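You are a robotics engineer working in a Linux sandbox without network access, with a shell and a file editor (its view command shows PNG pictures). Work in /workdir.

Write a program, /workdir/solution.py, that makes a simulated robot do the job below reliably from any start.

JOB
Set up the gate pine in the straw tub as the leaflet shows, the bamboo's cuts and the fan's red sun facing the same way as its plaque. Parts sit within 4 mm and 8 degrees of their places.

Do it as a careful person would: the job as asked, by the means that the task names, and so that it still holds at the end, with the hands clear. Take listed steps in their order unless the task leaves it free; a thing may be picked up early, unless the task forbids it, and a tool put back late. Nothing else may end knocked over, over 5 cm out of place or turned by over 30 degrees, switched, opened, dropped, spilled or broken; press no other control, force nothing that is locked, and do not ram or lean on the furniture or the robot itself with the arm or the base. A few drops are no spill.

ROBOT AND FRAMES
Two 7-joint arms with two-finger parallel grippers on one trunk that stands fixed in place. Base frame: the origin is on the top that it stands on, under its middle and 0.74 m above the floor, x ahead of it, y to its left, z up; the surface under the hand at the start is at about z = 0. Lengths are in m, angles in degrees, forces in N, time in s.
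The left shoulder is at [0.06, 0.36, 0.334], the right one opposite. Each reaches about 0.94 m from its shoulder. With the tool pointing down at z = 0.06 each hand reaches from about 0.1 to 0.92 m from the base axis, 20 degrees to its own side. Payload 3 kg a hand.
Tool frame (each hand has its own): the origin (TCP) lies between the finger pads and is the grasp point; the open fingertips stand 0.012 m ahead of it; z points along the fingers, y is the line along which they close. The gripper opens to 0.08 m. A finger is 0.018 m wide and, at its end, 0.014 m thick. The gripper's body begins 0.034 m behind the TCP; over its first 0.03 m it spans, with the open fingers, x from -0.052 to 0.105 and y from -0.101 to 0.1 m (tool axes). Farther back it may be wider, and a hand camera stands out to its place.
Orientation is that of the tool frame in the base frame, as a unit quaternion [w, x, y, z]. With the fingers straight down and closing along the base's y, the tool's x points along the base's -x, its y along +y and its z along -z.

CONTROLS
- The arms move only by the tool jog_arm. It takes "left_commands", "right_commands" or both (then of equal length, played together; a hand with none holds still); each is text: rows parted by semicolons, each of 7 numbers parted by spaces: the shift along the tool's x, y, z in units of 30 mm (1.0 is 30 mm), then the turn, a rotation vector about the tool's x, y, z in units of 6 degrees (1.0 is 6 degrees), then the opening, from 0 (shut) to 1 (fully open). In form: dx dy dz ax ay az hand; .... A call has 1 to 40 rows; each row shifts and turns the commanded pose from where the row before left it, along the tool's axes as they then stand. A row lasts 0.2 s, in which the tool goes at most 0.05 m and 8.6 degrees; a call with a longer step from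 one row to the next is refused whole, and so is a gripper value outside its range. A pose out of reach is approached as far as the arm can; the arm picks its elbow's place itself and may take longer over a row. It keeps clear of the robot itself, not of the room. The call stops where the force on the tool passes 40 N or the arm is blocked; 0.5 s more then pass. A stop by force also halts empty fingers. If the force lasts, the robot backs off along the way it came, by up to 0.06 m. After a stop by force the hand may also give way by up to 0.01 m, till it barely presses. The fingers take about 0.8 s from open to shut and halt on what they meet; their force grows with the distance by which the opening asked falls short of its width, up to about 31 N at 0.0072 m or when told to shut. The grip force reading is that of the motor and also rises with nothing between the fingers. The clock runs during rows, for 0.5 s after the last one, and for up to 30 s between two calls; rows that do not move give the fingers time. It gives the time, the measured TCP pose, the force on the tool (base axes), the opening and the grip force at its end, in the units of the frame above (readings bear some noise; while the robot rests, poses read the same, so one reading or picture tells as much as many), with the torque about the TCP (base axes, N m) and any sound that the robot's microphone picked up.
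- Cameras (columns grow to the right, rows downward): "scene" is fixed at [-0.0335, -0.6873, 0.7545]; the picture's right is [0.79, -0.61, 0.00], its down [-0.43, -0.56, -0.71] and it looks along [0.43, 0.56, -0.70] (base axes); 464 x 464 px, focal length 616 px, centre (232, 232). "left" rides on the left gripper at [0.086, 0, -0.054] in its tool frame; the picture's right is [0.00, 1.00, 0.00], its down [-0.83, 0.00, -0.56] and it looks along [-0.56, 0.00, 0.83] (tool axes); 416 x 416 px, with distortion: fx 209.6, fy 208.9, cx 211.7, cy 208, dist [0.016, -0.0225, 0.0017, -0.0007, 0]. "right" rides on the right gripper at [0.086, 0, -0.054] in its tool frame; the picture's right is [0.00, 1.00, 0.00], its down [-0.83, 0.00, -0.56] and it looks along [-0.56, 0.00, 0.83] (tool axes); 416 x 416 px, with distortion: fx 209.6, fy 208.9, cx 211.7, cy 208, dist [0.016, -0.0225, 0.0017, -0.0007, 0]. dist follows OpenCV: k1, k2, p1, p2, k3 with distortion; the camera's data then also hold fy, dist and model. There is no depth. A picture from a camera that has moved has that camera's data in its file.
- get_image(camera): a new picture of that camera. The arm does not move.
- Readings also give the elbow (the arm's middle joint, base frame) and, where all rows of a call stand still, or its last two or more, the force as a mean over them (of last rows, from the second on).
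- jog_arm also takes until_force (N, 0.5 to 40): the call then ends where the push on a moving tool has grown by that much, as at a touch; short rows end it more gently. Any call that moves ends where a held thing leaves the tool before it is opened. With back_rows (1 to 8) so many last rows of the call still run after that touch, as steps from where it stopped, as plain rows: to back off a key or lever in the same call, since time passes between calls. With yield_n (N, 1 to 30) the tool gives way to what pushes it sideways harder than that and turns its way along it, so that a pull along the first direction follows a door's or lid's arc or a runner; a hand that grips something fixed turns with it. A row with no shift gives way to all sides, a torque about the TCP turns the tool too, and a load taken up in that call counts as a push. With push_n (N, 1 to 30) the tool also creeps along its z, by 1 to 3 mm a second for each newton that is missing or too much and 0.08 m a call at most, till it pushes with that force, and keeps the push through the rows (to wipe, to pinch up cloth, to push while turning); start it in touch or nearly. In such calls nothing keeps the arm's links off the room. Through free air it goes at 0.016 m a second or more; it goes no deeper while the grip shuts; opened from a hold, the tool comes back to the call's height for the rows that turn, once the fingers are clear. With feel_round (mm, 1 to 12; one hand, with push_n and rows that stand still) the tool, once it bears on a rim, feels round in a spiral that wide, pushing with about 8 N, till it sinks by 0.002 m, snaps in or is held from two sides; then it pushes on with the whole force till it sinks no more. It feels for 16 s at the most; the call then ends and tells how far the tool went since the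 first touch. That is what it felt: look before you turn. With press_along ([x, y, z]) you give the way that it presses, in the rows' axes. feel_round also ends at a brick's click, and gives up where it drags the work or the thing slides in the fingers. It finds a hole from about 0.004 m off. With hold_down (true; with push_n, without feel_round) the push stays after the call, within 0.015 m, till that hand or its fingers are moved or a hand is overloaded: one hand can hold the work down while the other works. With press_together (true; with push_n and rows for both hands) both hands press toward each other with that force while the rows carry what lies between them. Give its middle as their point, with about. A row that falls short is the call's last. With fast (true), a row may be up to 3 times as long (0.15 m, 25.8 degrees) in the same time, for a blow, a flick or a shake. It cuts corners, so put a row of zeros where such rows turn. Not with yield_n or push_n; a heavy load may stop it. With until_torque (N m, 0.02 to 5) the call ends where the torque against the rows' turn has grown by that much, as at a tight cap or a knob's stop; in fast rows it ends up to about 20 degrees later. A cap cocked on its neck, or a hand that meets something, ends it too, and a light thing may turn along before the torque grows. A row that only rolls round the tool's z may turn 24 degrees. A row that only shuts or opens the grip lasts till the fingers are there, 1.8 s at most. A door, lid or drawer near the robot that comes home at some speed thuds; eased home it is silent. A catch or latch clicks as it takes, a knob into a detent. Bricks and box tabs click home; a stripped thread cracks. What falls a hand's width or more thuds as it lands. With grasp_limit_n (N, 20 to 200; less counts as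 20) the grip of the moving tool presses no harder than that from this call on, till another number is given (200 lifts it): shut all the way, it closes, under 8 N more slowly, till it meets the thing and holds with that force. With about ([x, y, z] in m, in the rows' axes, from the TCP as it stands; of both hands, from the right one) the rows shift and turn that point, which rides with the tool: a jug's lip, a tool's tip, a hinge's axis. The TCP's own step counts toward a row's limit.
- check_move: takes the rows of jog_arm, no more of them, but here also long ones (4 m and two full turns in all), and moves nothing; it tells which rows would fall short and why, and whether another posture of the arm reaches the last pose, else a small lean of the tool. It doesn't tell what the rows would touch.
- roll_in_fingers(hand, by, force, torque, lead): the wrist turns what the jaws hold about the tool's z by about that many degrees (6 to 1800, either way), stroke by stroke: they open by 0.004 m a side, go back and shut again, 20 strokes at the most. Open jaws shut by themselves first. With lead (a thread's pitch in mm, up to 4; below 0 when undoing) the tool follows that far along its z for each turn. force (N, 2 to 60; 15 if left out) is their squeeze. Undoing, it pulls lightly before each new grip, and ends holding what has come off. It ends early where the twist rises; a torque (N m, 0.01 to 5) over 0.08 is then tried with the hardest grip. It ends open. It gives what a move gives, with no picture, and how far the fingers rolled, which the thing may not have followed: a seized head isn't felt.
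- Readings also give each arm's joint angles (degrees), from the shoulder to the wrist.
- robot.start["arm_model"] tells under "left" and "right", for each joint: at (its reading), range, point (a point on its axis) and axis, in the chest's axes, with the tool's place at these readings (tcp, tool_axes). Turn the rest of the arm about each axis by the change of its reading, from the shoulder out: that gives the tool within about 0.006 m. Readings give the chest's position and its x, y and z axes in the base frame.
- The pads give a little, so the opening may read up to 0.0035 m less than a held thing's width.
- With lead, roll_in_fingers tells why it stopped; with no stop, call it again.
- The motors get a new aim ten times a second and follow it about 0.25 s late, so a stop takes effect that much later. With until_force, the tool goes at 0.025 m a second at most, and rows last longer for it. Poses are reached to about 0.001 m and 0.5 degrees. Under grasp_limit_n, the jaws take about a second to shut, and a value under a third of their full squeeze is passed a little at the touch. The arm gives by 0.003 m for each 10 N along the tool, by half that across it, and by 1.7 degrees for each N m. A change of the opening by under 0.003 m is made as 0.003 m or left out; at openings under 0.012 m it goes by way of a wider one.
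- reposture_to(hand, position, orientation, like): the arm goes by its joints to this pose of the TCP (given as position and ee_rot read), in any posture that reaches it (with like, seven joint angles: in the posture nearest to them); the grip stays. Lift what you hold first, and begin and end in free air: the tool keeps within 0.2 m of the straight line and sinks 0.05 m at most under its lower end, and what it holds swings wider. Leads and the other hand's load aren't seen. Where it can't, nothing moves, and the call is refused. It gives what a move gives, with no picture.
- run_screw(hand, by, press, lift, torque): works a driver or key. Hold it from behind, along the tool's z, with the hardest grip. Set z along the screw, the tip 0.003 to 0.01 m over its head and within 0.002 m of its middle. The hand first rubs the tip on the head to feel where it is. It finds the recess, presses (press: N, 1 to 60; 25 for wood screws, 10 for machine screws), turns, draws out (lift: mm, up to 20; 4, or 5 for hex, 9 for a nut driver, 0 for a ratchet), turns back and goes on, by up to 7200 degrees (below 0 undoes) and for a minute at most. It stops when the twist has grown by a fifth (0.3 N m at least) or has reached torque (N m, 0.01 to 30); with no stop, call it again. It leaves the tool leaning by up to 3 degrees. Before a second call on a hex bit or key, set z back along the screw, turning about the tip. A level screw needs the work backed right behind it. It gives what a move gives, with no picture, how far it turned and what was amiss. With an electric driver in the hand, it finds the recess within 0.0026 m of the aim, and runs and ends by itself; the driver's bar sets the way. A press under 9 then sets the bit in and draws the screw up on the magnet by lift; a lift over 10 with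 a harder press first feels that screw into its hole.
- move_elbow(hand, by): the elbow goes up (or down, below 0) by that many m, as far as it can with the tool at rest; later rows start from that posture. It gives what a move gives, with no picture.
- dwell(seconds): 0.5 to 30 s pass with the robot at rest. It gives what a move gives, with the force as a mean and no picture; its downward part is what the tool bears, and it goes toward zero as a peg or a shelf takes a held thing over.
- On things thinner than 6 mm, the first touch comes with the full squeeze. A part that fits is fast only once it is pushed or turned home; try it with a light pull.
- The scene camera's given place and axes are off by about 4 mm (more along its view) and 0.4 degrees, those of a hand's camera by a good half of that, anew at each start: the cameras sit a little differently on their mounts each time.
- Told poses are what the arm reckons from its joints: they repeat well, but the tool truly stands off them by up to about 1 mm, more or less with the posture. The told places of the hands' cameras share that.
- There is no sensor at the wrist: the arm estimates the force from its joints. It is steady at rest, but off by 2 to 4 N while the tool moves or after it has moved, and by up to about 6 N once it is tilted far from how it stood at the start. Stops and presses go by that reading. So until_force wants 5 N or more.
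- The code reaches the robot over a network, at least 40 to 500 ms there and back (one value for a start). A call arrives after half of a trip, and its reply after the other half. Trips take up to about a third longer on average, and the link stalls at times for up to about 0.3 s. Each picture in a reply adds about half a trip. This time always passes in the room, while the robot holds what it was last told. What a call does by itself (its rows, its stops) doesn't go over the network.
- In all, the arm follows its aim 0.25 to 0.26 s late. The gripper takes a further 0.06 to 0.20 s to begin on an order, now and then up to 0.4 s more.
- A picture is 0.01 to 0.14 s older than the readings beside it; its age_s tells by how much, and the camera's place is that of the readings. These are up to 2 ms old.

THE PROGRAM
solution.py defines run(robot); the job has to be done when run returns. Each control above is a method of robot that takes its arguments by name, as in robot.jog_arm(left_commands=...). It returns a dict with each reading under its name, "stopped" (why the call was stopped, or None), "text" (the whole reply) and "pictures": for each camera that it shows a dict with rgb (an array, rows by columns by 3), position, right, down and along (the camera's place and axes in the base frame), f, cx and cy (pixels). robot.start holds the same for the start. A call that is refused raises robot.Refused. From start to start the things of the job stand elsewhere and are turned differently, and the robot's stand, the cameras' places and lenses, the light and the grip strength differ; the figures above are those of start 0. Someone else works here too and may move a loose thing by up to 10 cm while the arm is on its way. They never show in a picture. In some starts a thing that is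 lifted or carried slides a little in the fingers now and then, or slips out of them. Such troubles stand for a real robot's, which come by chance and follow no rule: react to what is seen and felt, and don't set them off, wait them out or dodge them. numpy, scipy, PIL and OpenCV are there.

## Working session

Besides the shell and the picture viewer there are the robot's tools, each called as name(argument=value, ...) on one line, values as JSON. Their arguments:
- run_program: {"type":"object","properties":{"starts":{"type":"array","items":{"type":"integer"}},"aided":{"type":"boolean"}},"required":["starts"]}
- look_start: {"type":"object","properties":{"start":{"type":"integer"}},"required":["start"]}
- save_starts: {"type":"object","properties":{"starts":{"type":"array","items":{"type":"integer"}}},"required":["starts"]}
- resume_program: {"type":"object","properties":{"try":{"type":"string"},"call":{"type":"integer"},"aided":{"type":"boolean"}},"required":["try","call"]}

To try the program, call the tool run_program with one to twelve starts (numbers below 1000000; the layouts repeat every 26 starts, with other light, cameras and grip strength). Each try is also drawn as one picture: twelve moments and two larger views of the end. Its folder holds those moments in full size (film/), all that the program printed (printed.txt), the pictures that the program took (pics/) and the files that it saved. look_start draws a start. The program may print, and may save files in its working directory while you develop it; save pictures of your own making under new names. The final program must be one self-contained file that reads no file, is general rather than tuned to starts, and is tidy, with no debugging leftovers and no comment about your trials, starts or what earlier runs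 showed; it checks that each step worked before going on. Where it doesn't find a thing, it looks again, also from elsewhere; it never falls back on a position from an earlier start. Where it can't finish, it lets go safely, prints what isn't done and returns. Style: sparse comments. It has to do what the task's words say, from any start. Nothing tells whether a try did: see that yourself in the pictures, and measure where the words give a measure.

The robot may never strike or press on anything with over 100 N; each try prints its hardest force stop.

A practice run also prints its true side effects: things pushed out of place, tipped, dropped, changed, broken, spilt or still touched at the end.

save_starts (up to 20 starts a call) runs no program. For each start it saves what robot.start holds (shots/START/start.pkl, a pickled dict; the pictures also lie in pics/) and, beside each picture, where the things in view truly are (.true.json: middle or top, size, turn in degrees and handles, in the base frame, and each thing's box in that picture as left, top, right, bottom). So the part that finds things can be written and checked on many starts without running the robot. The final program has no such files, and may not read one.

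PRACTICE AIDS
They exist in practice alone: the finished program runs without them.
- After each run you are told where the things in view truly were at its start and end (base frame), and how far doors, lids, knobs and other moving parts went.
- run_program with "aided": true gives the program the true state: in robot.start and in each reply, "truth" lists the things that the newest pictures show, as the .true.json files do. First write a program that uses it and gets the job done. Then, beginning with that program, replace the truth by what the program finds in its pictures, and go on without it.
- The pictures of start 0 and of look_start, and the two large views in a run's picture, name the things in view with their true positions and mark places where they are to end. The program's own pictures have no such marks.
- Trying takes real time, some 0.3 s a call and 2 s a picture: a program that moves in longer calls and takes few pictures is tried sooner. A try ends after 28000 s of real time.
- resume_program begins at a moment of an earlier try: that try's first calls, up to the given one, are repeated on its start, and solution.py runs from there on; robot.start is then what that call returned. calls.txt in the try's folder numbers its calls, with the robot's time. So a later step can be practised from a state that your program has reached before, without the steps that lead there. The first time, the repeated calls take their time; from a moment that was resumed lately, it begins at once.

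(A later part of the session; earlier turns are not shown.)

```bash
cd /workdir; cat src/g_job*; cat src/c_things*
```

```text
# ---------------------------------------------------------------- the job

class Job(Planner):
    short, pushed, shoved = 0.0023, 0 * Z, ()

    def take(self, part, way, track):
        """Closes in along the track and grips."""
        arm = way.arm
        self.glide(arm, track, step=0.005, until_force=12)
        self.set_fingers(arm, 0)
        narrowest = min(way.width, 2 * SPRIGS[part.kind][2]) if part.kind in SPRIGS else way.width
        if not max(0.88 * narrowest - 0.005, EMPTY + PADS) < arm.width + PADS < 1.12 * way.width + 0.005:
            arm.failed.append(arm.q)
            self.set_fingers(arm, way.width + GAPE)
            self.jog(arm, track[-2::-1])
            raise Trouble(f"the {part.kind} was not between the fingers")
        arm.held, arm.grip, arm.span = part, inverse(part.pose) @ arm.tool, arm.width + PADS

    def release(self, arm, gape, track):
        """Opens the fingers and leaves along the track, taken from where the hand stands."""
        arm.held = None
        self.set_fingers(arm, arm.span + gape)
        self.glide(arm, arm.tool @ inverse(track[0]) @ track[1:], step=0.005)

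    def fetch(self, part):
        way = self.plan_fetch(part)
        if price_of(way) + self.passes > DEAR and self.make_room(part, way is None):
            return
        if way is None:
            raise Trouble(f"no grip for the {part.kind}")
        arm, self.passes = way.arm, min(self.passes, 2)
        self.rest(self.other(arm))
        self.set_fingers(arm, way.width + GAPE)
        self.approach(way, part)
        self.take(part, way, way.track[:4])
        self.glide(arm, way.track[4:], step=0.008)

    def make_room(self, part, stuck):
        """Pushes the part, or the tub or a stand (once each), out of a tight spot; whether that was done.
        A part that leans may roll off when it falls, so it is pushed only if there is no grip for it."""
        lying = part.kind == "ring" or abs(part.pose[2, 2]) < (0.9 if stuck else 0.3)
        balls = balls_of(part.solids() + self.tub.solids())
        near = [t for t in map(self.the, ("tub", "sprig stand", "pole stand")) if gap(np.eye(4), balls, t.solids()) < 0.045]
        movable = [t for t in near if t not in self.shoved] + ([part] if lying and self.shoved.count(part) < 4 else [])
        thing, way = self.plan_room(part, movable)
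        if way:
            shortfall = self.push(way, thing, 0.003, 25 if thing is self.tub else 12)
            self.shoved = [*self.shoved, thing]
            self.shift(thing, shifted(thing.pose, (place(way.track[3]) - place(way.track[1]) - shortfall) * [1, 1, 0]))
        return way is not None

    def push(self, way, witness, step, force):
        """Gives by how much the push fell short."""
        arm = way.arm
        self.rest(self.other(arm))
        self.set_fingers(arm, 0)
        self.approach(way, witness)
        self.glide(arm, way.track[:2], step=0.005, until_force=10)
        self.jog(arm, way.track[2:3], step=step, until_force=force)
        shortfall = place(way.track[2]) - place(arm.tool)
        self.glide(arm, shifted(way.track[3:], -shortfall), step=0.005)
        return shortfall

    def approach(self, way, part):
        """Goes to the start of the way and makes sure that the part is still there and the way still clear."""
        self.travel(way.arm, way.start)
        with way.arm.trying(way.start):
            for thing in self.confirm(way.arm, part).news:
                if hand_gap(along_track(way.track), np.array(way.width + GAPE), thing.solids()).min() < 0:
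                    raise Trouble(f"the {thing.kind} has got in the way")

    def hand_over(self, giver, posture, way):
        """Passes the part on, unless it turns out to sit otherwise in the hand than was planned for."""
        part, taker = giver.held, way.arm
        self.travel(giver, posture)
        if self.gauge(giver) > 0.006:
            return
        track = back(part.pose @ way.grip, np.array([APPROACH, 0.02, 0]))
        self.set_fingers(taker, way.width + GAPE)
        start = self.nearest_posture(taker, track[:1], margin=0.012, like=way.start)[0]
        if start is None:
            taker.failed.append(way.start)
            raise Trouble(f"the {taker.name} arm does not reach the {part.kind}")
        self.travel(taker, start)
        if self.slippage(giver) > 0.004:
            return
        self.take(part, way, track)
        self.passes += 1
        self.release(giver, GAPE, back(giver.tool, np.array([0, APPROACH])))

    def lower(self, arm, hover, goal):
        """Takes the held part down, feeling for the hole if it meets the rim; whether it got there."""
        part = arm.held
        self.jog(arm, [hover, shifted(goal, -0.002 * Z)], step=0.005, until_force=8)
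        if part.depth and arm.tool[2, 3] > goal[2, 3] + 0.012:
            self.play(arm, np.zeros((2, 6)), push_n=6, feel_round=4, press_along=(-arm.tool[2, :3]).tolist())
            self.jog(arm, [shifted(arm.tool, (goal - arm.tool)[2, 3] * Z)], step=0.005, until_force=8)
        if arm.tool[2, 3] > goal[2, 3] + 0.012:
            return False
        expected = part.pose
        if self.slippage(arm) > 0.015:
            with suppress(Blocked):
                self.gauge(arm)
        return departure(part, part.pose, expected) < 0.015

    def insert(self, way):
        """Brings the held part over its place, gauges it there and lowers it; lets go only if it is in."""
        arm, part = way.arm, way.arm.held
        self.travel(arm, way.start)
        arm.reserved = [s for q in arm.follow(arm.q, along_track(way.track))[0][1::3] for s in arm.solids(q)]
        change = self.gauge(arm)
        way = self.plan_descent(arm)
        if way is None or not self.within_a_jog(arm, way.track):
            if change < 0.004:
                raise Trouble(f"the {arm.name} arm has no way down with the {part.kind}")
            return
        self.glide(arm, way.track[1:2], step=0.005, until_force=10)
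        self.confirm(self.other(arm), self.tub)
        if not self.lower(arm, way.track[1], way.track[4]):
            self.glide(arm, way.track[1::-1], step=0.008)
            raise Trouble(f"the {part.kind} did not go in")
        part.pose = self.seat(part)
        self.release(arm, LOOSE, way.track[4:])

    def within_a_jog(self, arm, track):
        """Whether the track starts near the hand, and the arm can follow it from its posture and clear of all else."""
        off = inverse(arm.tool) @ track[0]
        if length(place(off)) > 0.012 or length(to_vector(axes(off))) > 7 * DEG:
            return False
        path, keeps_up = arm.follow(arm.q, along_track([arm.tool, *track], 0.01), slack=0.5 * DEG)
        return keeps_up and arm.link_room(path, self.obstacles(arm)).min() > 0.005

    def put_down(self, arm):
        way = self.plan_put_down(arm)
        if way:
            self.travel(arm, way.start)
        goal = way.track[1] if way else shifted(arm.tool, -arm.tool[2, 3] * Z)
        self.jog(arm, [shifted(goal, -0.004 * Z)], step=0.005, until_force=7)
        self.release(arm, GAPE, way.track[1:] if way else back(arm.tool, np.array([0, RETREAT])))

    def carry_on(self, arm):
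        """One step with the held part: into its place, into the other hand, or back onto the table."""
        other = self.other(arm)
        self.rest(other)
        self.snap(other)
        self.search([self.tub])
        plan = self.snugly(self.plan_onward, arm, 9)
        if isinstance(plan, Relay):
            with arm.trying(plan.posture):
                self.hand_over(arm, plan.posture, plan.way)
        elif plan:
            with arm.trying(plan.start):
                self.insert(plan)
        else:
            self.put_down(arm)

    def nudge(self, ring):
        """Pushes the ring towards its place, allowing for how far the last push went."""
        self.short = np.clip(self.short + 0.7 * (place(ring.pose) - place(self.seat(ring))) @ self.pushed, -0.001, 0.005)
        self.pushed = 0 * Z
        way = self.plan_nudge(ring, self.short)
        if way is None:
            raise Trouble("no way to push the ring")
        self.push(way, self.tub, 0.001, 10)
        self.pushed = unit(place(way.track[2]) - place(way.track[1]))

    def misfit(self, part):
        """How far the part is off its place, as a share of what will do. A part in its hole has next to no play."""
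        T = inverse(self.seat(part)) @ part.pose
        aside, high = (0.004, 0.007) if part.kind == "ring" else (0.009, 0.022)
        mouth = apply(T, part.depth * Z[None])[0]
        return max(length(mouth[:2]) / aside, abs(T[2, 3]) / high, angle_between(T[:3, 2], Z) / (11 * DEG),
                   0 if part.round else abs(heading(T)) / (8 * DEG))

    def install(self, part, enough):
        """Works on the part until it is seen in its place; whether it is."""
        troubles, misfit, self.passes = [], np.inf, 0
        for _ in range(36):
            try:
                if self.holder(part):
                    self.carry_on(self.holder(part))
                    continue
                self.locate(part)
                misfit = self.misfit(part)
                if misfit < enough:
                    break
                enough = min(enough + 0.04 * (misfit < 1), 0.85)
                if part.kind == "ring" and misfit < 3 and part.pose[2, 2] > 0.98:
                    self.nudge(part)
                else:
                    self.fetch(part)
                misfit = np.inf
            except Trouble as trouble:
                print(trouble)
                troubles.append(str(trouble))
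                if troubles.count(str(trouble)) > 6 or part.pose is None or self.tub.pose is None:
                    break
            finally:
                for arm in self.arms:
                    arm.reserved = []
        return misfit < 1 and not part.lost and not self.holder(part)

    def easiest(self, *plans):
        """Of several sequences of two parts with their holes, the one that leaves the hands most room."""
        prices = []
        for (first, first.hole), (second, second.hole) in plans:
            if first.lost or second.lost:
                return plans[0]
            price, stood = price_of(self.plan_fetch(first)), first.pose
            first.pose = self.seat(first)
            prices.append(min(price, 30) + min(price_of(self.plan_fetch(second)), 30))
            first.pose = stood
        return plans[int(np.argmin(prices))]

    def steps(self):
        """The parts with their holes, in the order of the leaflet."""
        def own(*kinds):
            return [(self.the(kind), kind) for kind in kinds]

        yield from own("tall pole")
        yield from self.easiest(own("medium pole", "short pole"), own("short pole", "medium pole"))
        yield from own("ring")
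        pines, holes = [t for t in self.things if t.kind == "pine"], ("left pine", "right pine")
        yield from self.easiest(list(zip(pines, holes)), list(zip(pines, holes[::-1])))
        yield from own("fan", "cabbage", "berry")

    def work(self):
        """Gives the holes whose parts have been seen in place."""
        done = []
        try:
            self.survey()
            for part, part.hole in self.steps():
                if not self.install(part, 0.42 if part.kind == "ring" else 0.55):
                    return done
                done.append(part.hole)
            return [t.hole for t in self.things if t.loose and self.install(t, 0.8)]
        except Trouble as trouble:
            print(trouble)
            return done

    def withdraw(self):
        for arm in sorted(self.arms, key=lambda arm: arm.held is not None) * 2:
            with suppress(Trouble):
                if arm.held:
                    self.put_down(arm)
                self.rest(arm)


def run(robot):
    job = Job(robot)
    done = job.work()
    job.withdraw()
    left = [hole for hole in HOLES if hole not in done]
    print("Not done: " + ", ".join(left) if left else "The gate pine is set up.")
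# ---------------------------------------------------------------- the things

KINDS = ("tub", "leaflet", "corner", "sprig stand", "pole stand", "pot", "twine",
         "tall pole", "medium pole", "short pole", "ring", "pine", "pine", "berry", "cabbage", "fan")
TUB_TOP = 0.075
POLE_RADIUS, BORE_RADIUS, STEM_RADIUS = 0.014, 0.0103, 0.005
RING_RADIUS, ROPE_RADIUS = 0.045, 0.006
BIG_HOLE, SMALL_HOLE = 0.0148, 0.0058
HOLE_DEPTH = 0.045
POLES = {"tall pole": 0.235, "medium pole": 0.2, "short pole": 0.165}
# Stem length, whole length, radius of the head.
SPRIGS = {"pine": (0.083, 0.155, 0.019), "berry": (0.075, 0.122, 0.018), "cabbage": (0.065, 0.096, 0.022)}
FAN_STEM, FAN_LENGTH, BLADE = 0.082, 0.125, 0.005
# In the tub's frame, with the plaque towards -y.
HOLES = {"tall pole": np.array([0, 0.022, TUB_TOP]),
         "medium pole": np.array([-0.017, -0.011, TUB_TOP]),
         "short pole": np.array([0.017, -0.011, TUB_TOP])}
HOLES.update({name: rot(2, a * DEG) @ [0.07, 0, TUB_TOP] for name, a in
              (("left pine", 160), ("right pine", 20), ("fan", -35), ("cabbage", -90), ("berry", -145))})
HOLES["ring"] = np.array([0, 0, TUB_TOP + ROPE_RADIUS])
POLE_STAND_HOLES = np.array([[0.055, 0, 0.008], [0, 0, 0.008], [-0.055, 0, 0.008]])
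SPRIG_STAND_HOLES = np.array([[0.07, 0.04, 0.006], [0, 0.04, 0.006], [-0.07, 0.04, 0.006],
                              [0.035, -0.04, 0.006], [-0.035, -0.04, 0.006]])
LEAFLET_FACE = pose((0, -0.0965, 0), rot(0, 60 * DEG))

TABLE = box((-0.1, 1), (-1, 1), (-0.2, 0))
WALLS = [box((0, 0.7), (-2, 0.7), (0, 2)), box((-2, 0), (0, 0.7), (0, 2))]
POST = [column(0.052, 0, 0.08), box((-0.125, 0.076), (-0.034, 0.034), (0.065, 0.125)),
        rod((-0.012, 0, 0.11), (-0.19, 0, 1.0), 0.026), box((-0.25, -0.03), (-0.07, 0.07), (0.9, 1.15))]
UNSEEN = [box((0.12, 0.8), (-0.65, 0.7), (0, 0.27))] + moved(pose((0.7, 0.62, 0)), WALLS)


def solids_of(kind):
    if kind in POLES:
        return [column(POLE_RADIUS, 0, POLES[kind], "bamboo")]
    if kind in SPRIGS:
        stem, whole, radius = SPRIGS[kind]
        return [column(STEM_RADIUS, 0, stem + 0.002), column(radius, stem - 0.001, whole, "pill")]
    if kind == "ring":
        rope = circle(RING_RADIUS + 0.0005, n=16)
        return [rod(a, b, ROPE_RADIUS + 0.0005) for a, b in zip(rope, np.roll(rope, 1, 0))]
    return {"fan": [column(STEM_RADIUS, 0, FAN_STEM + 0.005),
                    box((-0.016, 0.016), (-0.002, 0.002), (FAN_STEM + 0.005, FAN_LENGTH)),
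                    box((-0.03, 0.03), (-0.002, 0.002), (FAN_STEM + 0.018, FAN_LENGTH - 0.003))],
            "tub": [column(0.092, 0, TUB_TOP)],
            "pole stand": [box((-0.095, 0.095), (-0.045, 0.045), (0, 0.04))],
            "sprig stand": [box((-0.1, 0.1), (-0.065, 0.065), (0, 0.042))],
            "leaflet": [box((-0.213, 0.213), (0, 0.31), (-0.12, 0.004), LEAFLET_FACE)],
            "corner": WALLS,
            "pot": [column(0.082, 0, 0.143)],
            "twine": [column(0.045, 0, 0.076)]}[kind]


class Thing:
    """Something on the table; its pose is None until it is found."""

    def __init__(self, kind, where=None):
        self.kind, self.pose = kind, where
        self.shape = solids_of(kind)
        self.marks = marks_of(kind)
        self.colour, self.token = token_of(kind)
        self.loose = kind in POLES or kind in SPRIGS or kind in ("ring", "fan")
        self.hole, self.lost = None, where is None
        self.round = kind in SPRIGS or kind == "ring"
        self.freedom = np.array([1, 1, 1, 1, 1, not self.round] if self.loose else [1, 1, 0, 0, 0, 1], float)
        self.stem = SPRIGS[kind][0] if kind in SPRIGS else FAN_STEM if kind == "fan" else np.inf
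        self.depth = 0 if kind == "ring" else HOLE_DEPTH

    def solids(self):
        return [] if self.pose is None else moved(self.pose, self.shape)

    def bottom(self):
        balls = balls_of(self.solids())
        return (balls[:, 2] - balls[:, 3]).min()

    def settle(self, within=0.0):
        """Sets it on the table if it is taken to be below the top, or no more than so far above."""
        if self.bottom() < within:
            self.pose = shifted(self.pose, -self.bottom() * Z)
```

```bash
cd /workdir; cat src/f_grasp*
```

```text
# ---------------------------------------------------------------- planning grips

APPROACH, RETREAT, HOVER = 0.065, 0.035, 0.015
GAPE, LOOSE = 0.014, 0.008
HANDOVER_PRICE, SNUG_PRICE, DROP_PRICE, DEAR = 3.0, 2.0, 60.0, 14.0
SNUG, SHOVE = 0.45, 0.035
RING_TILT = 20 * DEG

# Tool poses in the part's frame, by style and by turn about the part's axis.
Grips = namedtuple("Grips", "poses width cost")
Way = namedtuple("Way", "arm grip width start track price")
Relay = namedtuple("Relay", "posture way price")


def price_of(plan):
    return plan.price if plan else np.inf


def reaching(point, lean, roll, short, tilt=0):
    """The tool pose that stops short of the point, leaning from straight above towards +x."""
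    return back(pose(point, rot(1, (lean + 180) * DEG) @ rot(2, roll * DEG) @ rot(1, tilt * DEG)), short)


def grip_styles(part):
    """Rows of: pose, width between the fingers, cost for each turn."""
    def style(point, lean, roll, short, width, cost=0.0, tilt=0):
        return reaching(point, lean, roll, short, tilt), width, cost + 0 * TURN_ANGLES

    kind = part.kind
    if kind == "ring":
        for lean, roll, tilt in product((0, 90), (90, -90), (-20, 0, 20)):
            yield style(RING_RADIUS * X, lean, roll, 0.004 if lean else 0.0075, 2 * ROPE_RADIUS, abs(tilt) / 20, tilt)
    elif kind in POLES:
        whole = POLES[kind]
        heights = np.r_[whole - 0.031, np.arange(whole - CUT_HEIGHT, 0.02, -0.022)]
        for height, lean, roll in product(heights, (25, 38, 50, 64, 77, 90, 110), (0, 180)):
            reach = whole - CUT_HEIGHT / 2 * (1 + abs(np.cos(TURN_ANGLES))) - height
            cost = np.where(reach > 0.002, 0.4 * (reach < 0.008), np.inf)
            yield style(height * Z, lean, roll, 0.004 * (lean > 60), 2 * POLE_RADIUS, cost)
    else:
        for height, lean, roll in product(np.arange(part.stem - 0.01, 0.009, -0.012), range(60, 136, 15), (0, 180)):
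            yield style(height * Z, lean, roll, 0.003, 2 * STEM_RADIUS, 0.2)
            if height < 0.03 or height > part.stem - 0.02 or kind == "fan":
                yield style(height * Z, lean, roll, 0.0075, 2 * STEM_RADIUS, 1.0)
    if kind == "fan":
        flat = np.where(abs(np.sin(TURN_ANGLES)) < 0.01, 0, np.inf)
        for lean, roll, short in product(range(0, 91, 15), (0, 180), (0.003, 0.014)):
            yield style((FAN_LENGTH - 0.016) * Z, lean, roll, short, BLADE, flat if lean > 40 or short < 0.01 else np.inf)
    if kind in SPRIGS:
        stem, whole, radius = SPRIGS[kind]
        middle, half = (stem + whole) / 2 * Z, (whole - stem) / 2
        for lean, roll in product((15, 30, 42, 54, 66, 78, 90, 110), (0, 180)):
            yield style(middle, lean, roll, 0.002, 2 * radius, 0.6)
        for skew, roll, tilt in product((-58, -44, -28, 28, 44, 58), (0, 180), (0, 13, 26)):
            extra = max(half - radius, 0) * abs(np.sin(skew * DEG))
            yield style(middle, 90, roll + skew, 0.002, 2 * (radius + extra), 1.5 + (extra / 0.0023) ** 2, tilt)


def all_grips(part):
    poses, width, cost = map(np.array, zip(*grip_styles(part)))
    poses, width = TURNS @ poses[:, None], np.repeat(width[:, None], len(TURNS), 1)
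    cost[hand_gap(poses, width + LOOSE, part.shape) < 0.0025] = np.inf
    keep = np.isfinite(cost).any(1)
    return Grips(poses[keep], width[keep], cost[keep])


def pinch(room):
    """The price of having little room."""
    return np.where(room > 0.002, 5 * np.maximum(1 - room / 0.014, 0) ** 2, np.inf)


def crowding(grips, grip, width):
    """The price of having one hand at each of the grips while the other has the given one."""
    live = np.isfinite(grips.cost)
    poses, widths = grips.poses[live], grips.width[live] + GAPE
    room = np.min([hand_gap(back(poses, by), widths, moved(back(grip, own), hand_solids(width + GAPE)))
                   for by, own in ((0, 0), (0.025, 0), (0, 0.025))], axis=0)
    apart = angle_between(poses[:, :3, 2], grip[:3, 2])
    price = np.full(live.shape, np.inf)
    price[live] = pinch(room) + np.maximum(110 * DEG - apart, 0)
    return price


def any_turn(price, part):
    return np.broadcast_to(price.min(1, keepdims=True), price.shape) if part.round else price


def cheapest(price, count):
    """Indices of some cheap grips that are not much alike."""
    price = price.copy()
    for _ in range(count):
        style, turn = np.unravel_index(price.argmin(), price.shape)
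        if np.isinf(price[style, turn]):
            break
        yield style, turn
        price[style, np.cos(TURN_ANGLES - TURN_ANGLES[turn])[:price.shape[1]] > 0.8] += 2
        price[style, turn] = np.inf
        price[max(style - 4, 0):style + 5] += 0.4


class Options:
    """One track of straight tool moves for each grip; tracks are priced roughly and checked on demand."""

    def __init__(self, arm, grips, tracks, gapes, solids, body, leeway, graze):
        self.arm, self.grips, self.gapes, self.solids = arm, grips, gapes, solids
        self.tracks = tracks.reshape(len(tracks), -1, 4, 4)
        self.ways = {}
        live = np.flatnonzero(np.isfinite(grips.cost))
        room = np.full(len(live), 0.05)
        for step in np.argsort(self.tracks[:, 0, 2, 3]):
            tools, widths = self.tracks[step, live], grips.width.flat[live] + gapes[step]
            ends = 0.01 * leeway ** 2 if step in (0, len(tracks) - 1) else 0
            room = np.minimum(room, hand_gap(tools, widths, solids[1:] + arm.base) - ends + graze)
            good = (room > 0.002) & (hand_gap(tools, widths, solids[:1]) > 0.0002)
            live, room = live[good], room[good]
        self.cost = np.full(grips.cost.size, np.inf)
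        berth = hand_gap(self.tracks[[0, len(tracks) // 2]][:, live], grips.width.flat[live], body).min(0)
        self.cost[live] = grips.cost.flat[live] + pinch(room) + 90 * np.maximum(0.04 - berth, 0)
        q, index = arm.postures(self.tracks[len(tracks) // 2, live], 20 * DEG)
        price = np.full(grips.cost.size, np.inf)
        np.minimum.at(price, live[index], self.posture_cost(q, arm.link_room(q, solids)))
        self.price = (price + self.cost).reshape(grips.cost.shape)

    def posture_cost(self, q, room):
        return self.arm.price(q) + np.where(room > 0.012, 100 * np.maximum(0.035 - room, 0), np.inf)

    def way(self, index):
        """The checked way for a grip, or None; its price is put right."""
        k = np.ravel_multi_index(index, self.price.shape)
        if k not in self.ways:
            arm, track, width = self.arm, self.tracks[:, k], self.grips.width[index]
            hand = hand_balls(width + GAPE)
            q = now = arm.postures(track[:1])[0]
            price = np.zeros(len(q))
            for step in range(len(track)):
                if not len(q):
                    break
                path, good = arm.follow(now, between(track[max(step - 1, 0)], track[step], 0.025, 8 * DEG))
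                now = path[-1]
                room = np.minimum(arm.link_room(now, self.solids), arm.own_room(now, hand))
                price = np.maximum(price, self.posture_cost(now, room))
                q, now, price = (v[good & np.isfinite(price)] for v in (q, now, price))
            self.price[index] = total = price.min(initial=np.inf) + self.cost[k]
            self.ways[k] = Way(arm, self.grips.poses[index], width, q[price.argmin()], track, total) if len(q) else None
        return self.ways[k]

    def best(self, extra=0.0):
        """Index of the cheapest grip that holds up, or None."""
        for _ in range(200):
            total = self.price + extra
            index = np.unravel_index(total.argmin(), total.shape)
            if np.isinf(total[index]):
                break
            known = np.ravel_multi_index(index, total.shape) in self.ways
            if self.way(index) and known:
                return index
        return None

    def best_way(self):
        index = self.best()
        return None if index is None else self.way(index)


def cheapest_way(options):
    return min((some.best_way() for some in options), key=price_of)


class Planner(Watcher):
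    leeway = 1.0  # scales the straight ways in and out
    graze = 0.0  # by how much the hand may come closer to things than otherwise
    passes = 0  # handovers of the part in work

    def options(self, arm, part, grips, tracks, gapes):
        solids = self.obstacles(arm, [part, *self.riders(part)], REST)
        return Options(arm, grips, np.array(tracks), gapes, solids, self.body, self.leeway, self.graze)

    def pick_options(self, arm, part, grips):
        tools, k = part.pose @ grips.poses, self.leeway
        upright = part.pose[2, 2] > 0.9 and part.kind != "ring"
        rise = part.pose[:3, 2] * 0.06 if upright else k * 0.07 * Z
        level = abs(tools[..., 2, 2:3]) < 0.7
        first = shifted(back(tools, np.where(level[..., 0], RETREAT + k * 0.01, k * APPROACH)), level * k * 0.03 * Z)
        tracks = first, back(tools, k * RETREAT), back(tools, k * 0.015), tools, shifted(tools, rise / 2), shifted(tools, rise)
        return self.options(arm, part, grips, tracks, [GAPE] * 4 + [0] * 2)

    def seat(self, part):
        return self.tub.pose @ pose(HOLES[part.hole] - part.depth * Z)

    def place_options(self, arm, part, grips):
        """The ring goes down over the poles and ends tipped, since one finger is under it."""
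        solids, seat, k = self.obstacles(arm, [part], REST), self.seat(part), self.leeway
        seated = level = seat @ grips.poses
        if part.kind == "ring":
            tips = to_matrix(RING_TILT * np.cross(unit(place(grips.poses) * [1, 1, 0]), Z))
            seated = seat @ pose(RING_RADIUS * np.sin(RING_TILT) * Z, tips) @ grips.poses
            above = shifted(level, axes(seat) @ [0, 0.006, max(POLES.values()) - HOLE_DEPTH + HOVER])
            aside = shifted(above, k * 0.025 * Z)
        else:
            above = shifted(level, (HOLE_DEPTH + HOVER) * Z)
            aside = shifted(above, axes(seat) @ (k ** 2 * 0.022 * unit(HOLES[part.hole] * [1, 1, 0]) + k * 0.025 * Z))
        live, drop = np.isfinite(grips.cost), np.zeros(grips.cost.shape)
        heights = np.arange(0, 0.021 if k == 1 else 0.026, 0.005)
        room = np.array([hand_gap(shifted(seated[live], h * Z), grips.width[live] + LOOSE, solids) for h in heights])
        drop[live] = heights[(DROP_PRICE * heights[:, None] + pinch(room + self.graze)).argmin(0)]
        tools = shifted(seated, drop[..., None] * Z)
        turn = to_vector(axes(tools) @ flip(axes(above)))
        down = [pose(place(above) + t * (place(tools) - place(above)), to_matrix(t * turn) @ axes(above)) for t in (0, 0.33, 0.66)]
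        out = -tools[..., :3, 2]
        out = np.where(place(grips.poses)[..., 2:] > part.stem, unit(out + 1.5 * Z), out)
        away = [shifted(tools, out * by) for by in (0, 0.015, max(k * RETREAT, 0.025))]
        tracks = aside, *down, *away, shifted(away[-1], k ** 2 * 0.025 * Z)
        return self.options(arm, part, grips._replace(cost=grips.cost + DROP_PRICE * drop), tracks, [0] * 4 + [LOOSE] * 4)

    def worth(self, part, grips, places, arm, relays):
        """For each grip of the arm, the price of placing the part from it with so many handovers at most."""
        for _ in range(4):
            for index in list(cheapest(places[arm].price, 5)):
                places[arm].way(index)
        price = places[arm].price
        if relays:
            onward = self.worth(part, grips, places, self.other(arm), relays - 1)
            for index in cheapest(onward[:, :1] if part.round else onward, 6):
                relay = crowding(grips, grips.poses[index], grips.width[index]) + onward[index]
                price = np.minimum(price, relay + HANDOVER_PRICE + grips.cost)
        return any_turn(price, part)

    def plan_pick(self, part):
        """The pick that leads to the part's place most easily, with the price of it all."""
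        grips = all_grips(part)
        picks = {arm: self.pick_options(arm, part, grips) for arm in self.arms}
        places = {arm: self.place_options(arm, part, grips) for arm in self.arms}
        best = None
        for relays, arm in itertools.product(range(3), self.arms):
            if price_of(best) < 2 + HANDOVER_PRICE * relays:
                break
            worth = self.worth(part, grips, places, arm, relays)
            for _ in range(40):
                index = picks[arm].best(worth)
                if index is None or relays:
                    break
                before = worth[index]
                places[arm].way((index[0], places[arm].price[index[0]].argmin()) if part.round else index)
                worth = any_turn(places[arm].price, part).copy()
                if worth[index] <= before:
                    break
            if index is not None and picks[arm].price[index] + worth[index] < price_of(best):
                best = picks[arm].way(index)._replace(price=picks[arm].price[index] + worth[index])
        return best

    def snugly(self, plan, subject, dear):
        """Makes the plan, with less leeway if that is what it takes."""
        self.leeway = 1.0
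        roomy = plan(subject)
        if price_of(roomy) > dear:
            self.leeway = SNUG
            snug = plan(subject)
            if price_of(snug) + SNUG_PRICE < price_of(roomy):
                return snug
        self.leeway = 1.0
        return roomy

    def plan_fetch(self, part):
        return self.snugly(self.plan_pick, part, DEAR)

    def hardship(self, part):
        """The prices of the easiest pick of the part and of the easiest way into its place, added."""
        grips, total = all_grips(part), 0
        for options in (self.pick_options, self.place_options):
            if np.isfinite(total):
                total += price_of(cheapest_way(options(arm, part, grips) for arm in self.arms))
        return total

    def plan_place(self, arm, angles=np.arange(0, 360, 5) * DEG):
        poses = spin(angles if arm.held.round else [0]) @ arm.grip[None, None]
        grips = Grips(poses, np.full(poses.shape[:2], arm.span), np.zeros(poses.shape[:2]))
        return self.place_options(arm, arm.held, grips).best_way()

    def plan_descent(self, arm):
        """The way down for the held part as it now sits in the hand. If it can't be turned, the hand may brush the others."""
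        angles = heading(inverse(self.tub.pose) @ arm.held.pose) + np.array([0, -4, 4]) * DEG
        way = self.plan_place(arm, angles)
        if way is None and not arm.held.round:
            self.graze = 0.0045
            way = self.plan_place(arm)
            self.graze = 0.0
        return way

    def plan_onward(self, arm):
        """The way of the held part into its place, or a handover if that is better."""
        way = self.plan_place(arm)
        return min(way, self.plan_handover(arm), key=price_of) if price_of(way) > 6 and self.passes < 7 else way

    def plan_put_down(self, arm, n=3000):
        """A way to lay the held part on a free spot of the table."""
        part, (yaw, tilt, roll) = arm.held, RNG.uniform(-np.pi, np.pi, (3, n))
        R = rot(2, yaw) @ rot(0, (part.kind != "ring") * np.pi / 2 + tilt / 7) @ rot(2, roll)
        poses, balls = pose(RNG.uniform((0.2, -0.5, 0), (0.55, 0.5, 0), (n, 3)), R) @ pose(-part.token), balls_of(part.shape)
        heights = apply(poses, balls[:, :3])[..., 2] - balls[:, 3]
        poses = shifted(poses, (0.002 - heights.min(-1, keepdims=True)) * Z)
        cost = np.where(gap(poses, balls, self.obstacles(arm, [part], REST)[1:]) > 0.04, 40 * np.ptp(heights, axis=-1), np.inf)
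        tools = poses[None] @ arm.grip
        tracks = shifted(tools, 0.06 * Z), tools, back(tools, 0.02), shifted(back(tools, RETREAT), 0.03 * Z)
        grips = Grips(np.broadcast_to(arm.grip, tools.shape), np.full((1, n), arm.span), cost[None])
        return self.options(arm, part, grips, tracks, [0] + [GAPE] * 3).best_way()

    def plan_nudge(self, ring, short):
        """A way to push the ring towards its place with the tips of the shut fingers, stopping short by so much."""
        off, outward = (place(ring.pose) - place(self.seat(ring))) * [1, 1, 0], TURNS[:, :3, 0]
        push = outward @ off
        touches = np.array([pose(0.0035 * rot(1, (lean - 90) * DEG) @ Z) @ reaching(RING_RADIUS * X, lean, roll, ROPE_RADIUS + 0.0125)
                            for lean, roll in product((48, 58, 68, 77), (0, 180))])
        tools = pose(place(self.seat(ring)) + off + 0.001 * Z) @ TURNS @ touches[:, None]
        cost = np.where(push > 0.5 * length(off), 1500 * length(off - push[:, None] * outward), np.inf) + np.zeros((len(tools), 1))
        near = shifted(tools, (short + 0.005) * outward)
        far = shifted(back(near, RETREAT), 0.02 * Z)
        tracks = far, near, shifted(tools, (short - push)[:, None] * outward), near, far
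        return self.plan_push(ring, tracks, cost)

    def plan_shove(self, thing, push, n=1500):
        """A way to push the thing by so much over the table, with the tips of the shut fingers."""
        balls, riders = balls_of(thing.solids()), self.riders(thing)
        free = gap(pose(np.linspace(0, 1, 6)[:, None] * push), balls, self.surroundings([thing, *riders])[1:] + self.body)
        if free.min() < min(free[0], 0.004) - 0.001:
            return None
        glance, yaw, lean, roll = RNG.uniform([-15, 0, 0, 0], [15, 360, 75, 360], (n, 4)).T * DEG
        target = RNG.choice(balls, n)
        tips = target[:, :3] - (target[:, 3:] + 0.018) * (rot(2, glance * thing.loose) @ unit(push))
        tips[:, 2] = np.maximum(tips[:, 2], 0.003 + 0.016 * np.sin(lean))
        tools, shut = back(pose(tips, rot(2, yaw) @ rot(1, np.pi - lean) @ rot(2, roll)), 0.012), np.zeros(n)
        touch, above = (hand_gap(back(tools, by), shut, thing.solids()) for by in (0, 0.02))
        spared = np.minimum(gap(tools, BODY_BALLS, thing.solids()), hand_gap(tools, shut, [s for t in riders for s in t.solids()]))
        good = (touch > 0.003) & (touch < 0.011) & (above > 0.003) & (spared > 0.012)
        lever = target[:, :3] - apply(thing.pose, thing.token[None])
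        cost = np.where(good, 2 * abs(glance) + 100 * abs(np.cross(unit(push), lever)[:, 2]) + 30 * length(lever), np.inf)
        far, end = back(tools, APPROACH), shifted(tools, push + touch[:, None] * unit(push))
        tracks = np.array([far, tools, end, shifted(tools, push), shifted(far, push)])
        return self.plan_push(thing, tracks[:, None], cost[None] - cost.min() if good.any() else cost[None])

    def plan_room(self, part, things):
        """Of these things, the one to push so that the part is easier to handle, and the way; or None twice."""
        self.leeway, best = SNUG, (np.inf, None, None)
        now = self.hardship(part)
        for thing, yaw, far in itertools.product(things, range(0, 360, 20), (SHOVE, 2 * SHOVE, 3.5 * SHOVE)):
            push, stood = far * rot(2, yaw * DEG) @ X, thing.pose
            way = self.plan_shove(thing, push) if thing.loose or far == SHOVE else None
            if way:
                self.shift(thing, shifted(stood, push))
                then = self.hardship(part)
                self.shift(thing, stood)
                price = then + way.price / 3 + 15 * far + 4 * (thing is not part)
                if then < now - 1 and price < best[0]:
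                    best = price, thing, way
        return best[1:]

    def plan_push(self, thing, tracks, cost):
        grips = Grips(tracks[1], np.zeros(cost.shape), cost)
        return cheapest_way(self.options(arm, thing, grips, tracks, [0] * 5) for arm in self.arms)

    def plan_handover(self, giver):
        """The giver's posture and the taker's way for passing the part on towards its place."""
        part, taker = giver.held, self.other(giver)
        grips = all_grips(part)
        places = {arm: self.place_options(arm, part, grips) for arm in self.arms}
        crowded = crowding(grips, giver.grip, giver.span) + HANDOVER_PRICE + 1.5 * self.passes
        for relays in range(3):
            price = crowded + self.worth(part, grips, places, taker, relays)
            candidates = list(cheapest(price, 8))
            for index in candidates if not relays else ():
                last = (index[0], places[taker].price[index[0]].argmin()) if part.round else index
                price[index] = crowded[index] + price_of(places[taker].way(last))
            for index in sorted(candidates, key=price.__getitem__):
                found = np.isfinite(price[index]) and self.meeting(giver, taker, grips.poses[index])
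                if found:
                    return Relay(found[0], Way(taker, grips.poses[index], grips.width[index], found[1], None, 0), price[index])
        return None

    def meeting(self, giver, taker, taking):
        """Postures of both arms, in free air, from which the taker can close in on its grip."""
        grip = giver.grip
        across = unit(grip[:3, 2] - taking[:3, 2])
        level = unit(np.cross(across, np.eye(3)[np.argmin(abs(across))]))
        x, z, swing, yaw = product((0.36, 0.48), (0.4, 0.48), range(0, 360, 20), (-30, 0, 30)).T
        R = rot(2, (yaw + 90 * giver.side - 90) * DEG) @ rot(1, swing * DEG) \
            @ np.array([np.cross(across, level), across, level])
        where = pose(np.c_[x, 0 * x, z], R) @ pose(-(place(grip) + place(taking)) / 2)
        hand, best = hand_balls(0.05), []
        for arm, tools in ((giver, where @ grip), (taker, back(where @ taking, APPROACH))):
            solids = self.surroundings([giver.held]) + self.other(arm).base
            q, index = arm.postures(tools, 20 * DEG)
            price = arm.price(q)
            price[(gap(tools, hand, solids)[index] < 0.04) | (arm.link_room(q, solids) < 0.04)] = np.inf
            least, posture = np.full(len(tools), np.inf), np.zeros((len(tools), 7))
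            order = np.argsort(-price)
            least[index[order]], posture[index[order]] = price[order], q[order]
            best.append((least, posture))
        total = best[0][0] + best[1][0]
        for k in np.argsort(total)[:12]:
            if np.isinf(total[k]):
                break
            give, take = best[0][1][k], best[1][1][k]
            path, near = taker.follow(take, between(back(where[k] @ taking, APPROACH), where[k] @ taking, 0.025, 1))
            away = giver.follow(give, between(where[k] @ grip, back(where[k] @ grip, APPROACH), 0.025, 1))[1]
            apart = min(taker.link_room(path, giver.solids(give)).min(), giver.link_room(give, taker.solids(path[-1])))
            if near and away and min(apart, giver.own_room(give, hand), taker.own_room(take, hand)) > 0.025:
                return give, take
        return None
```

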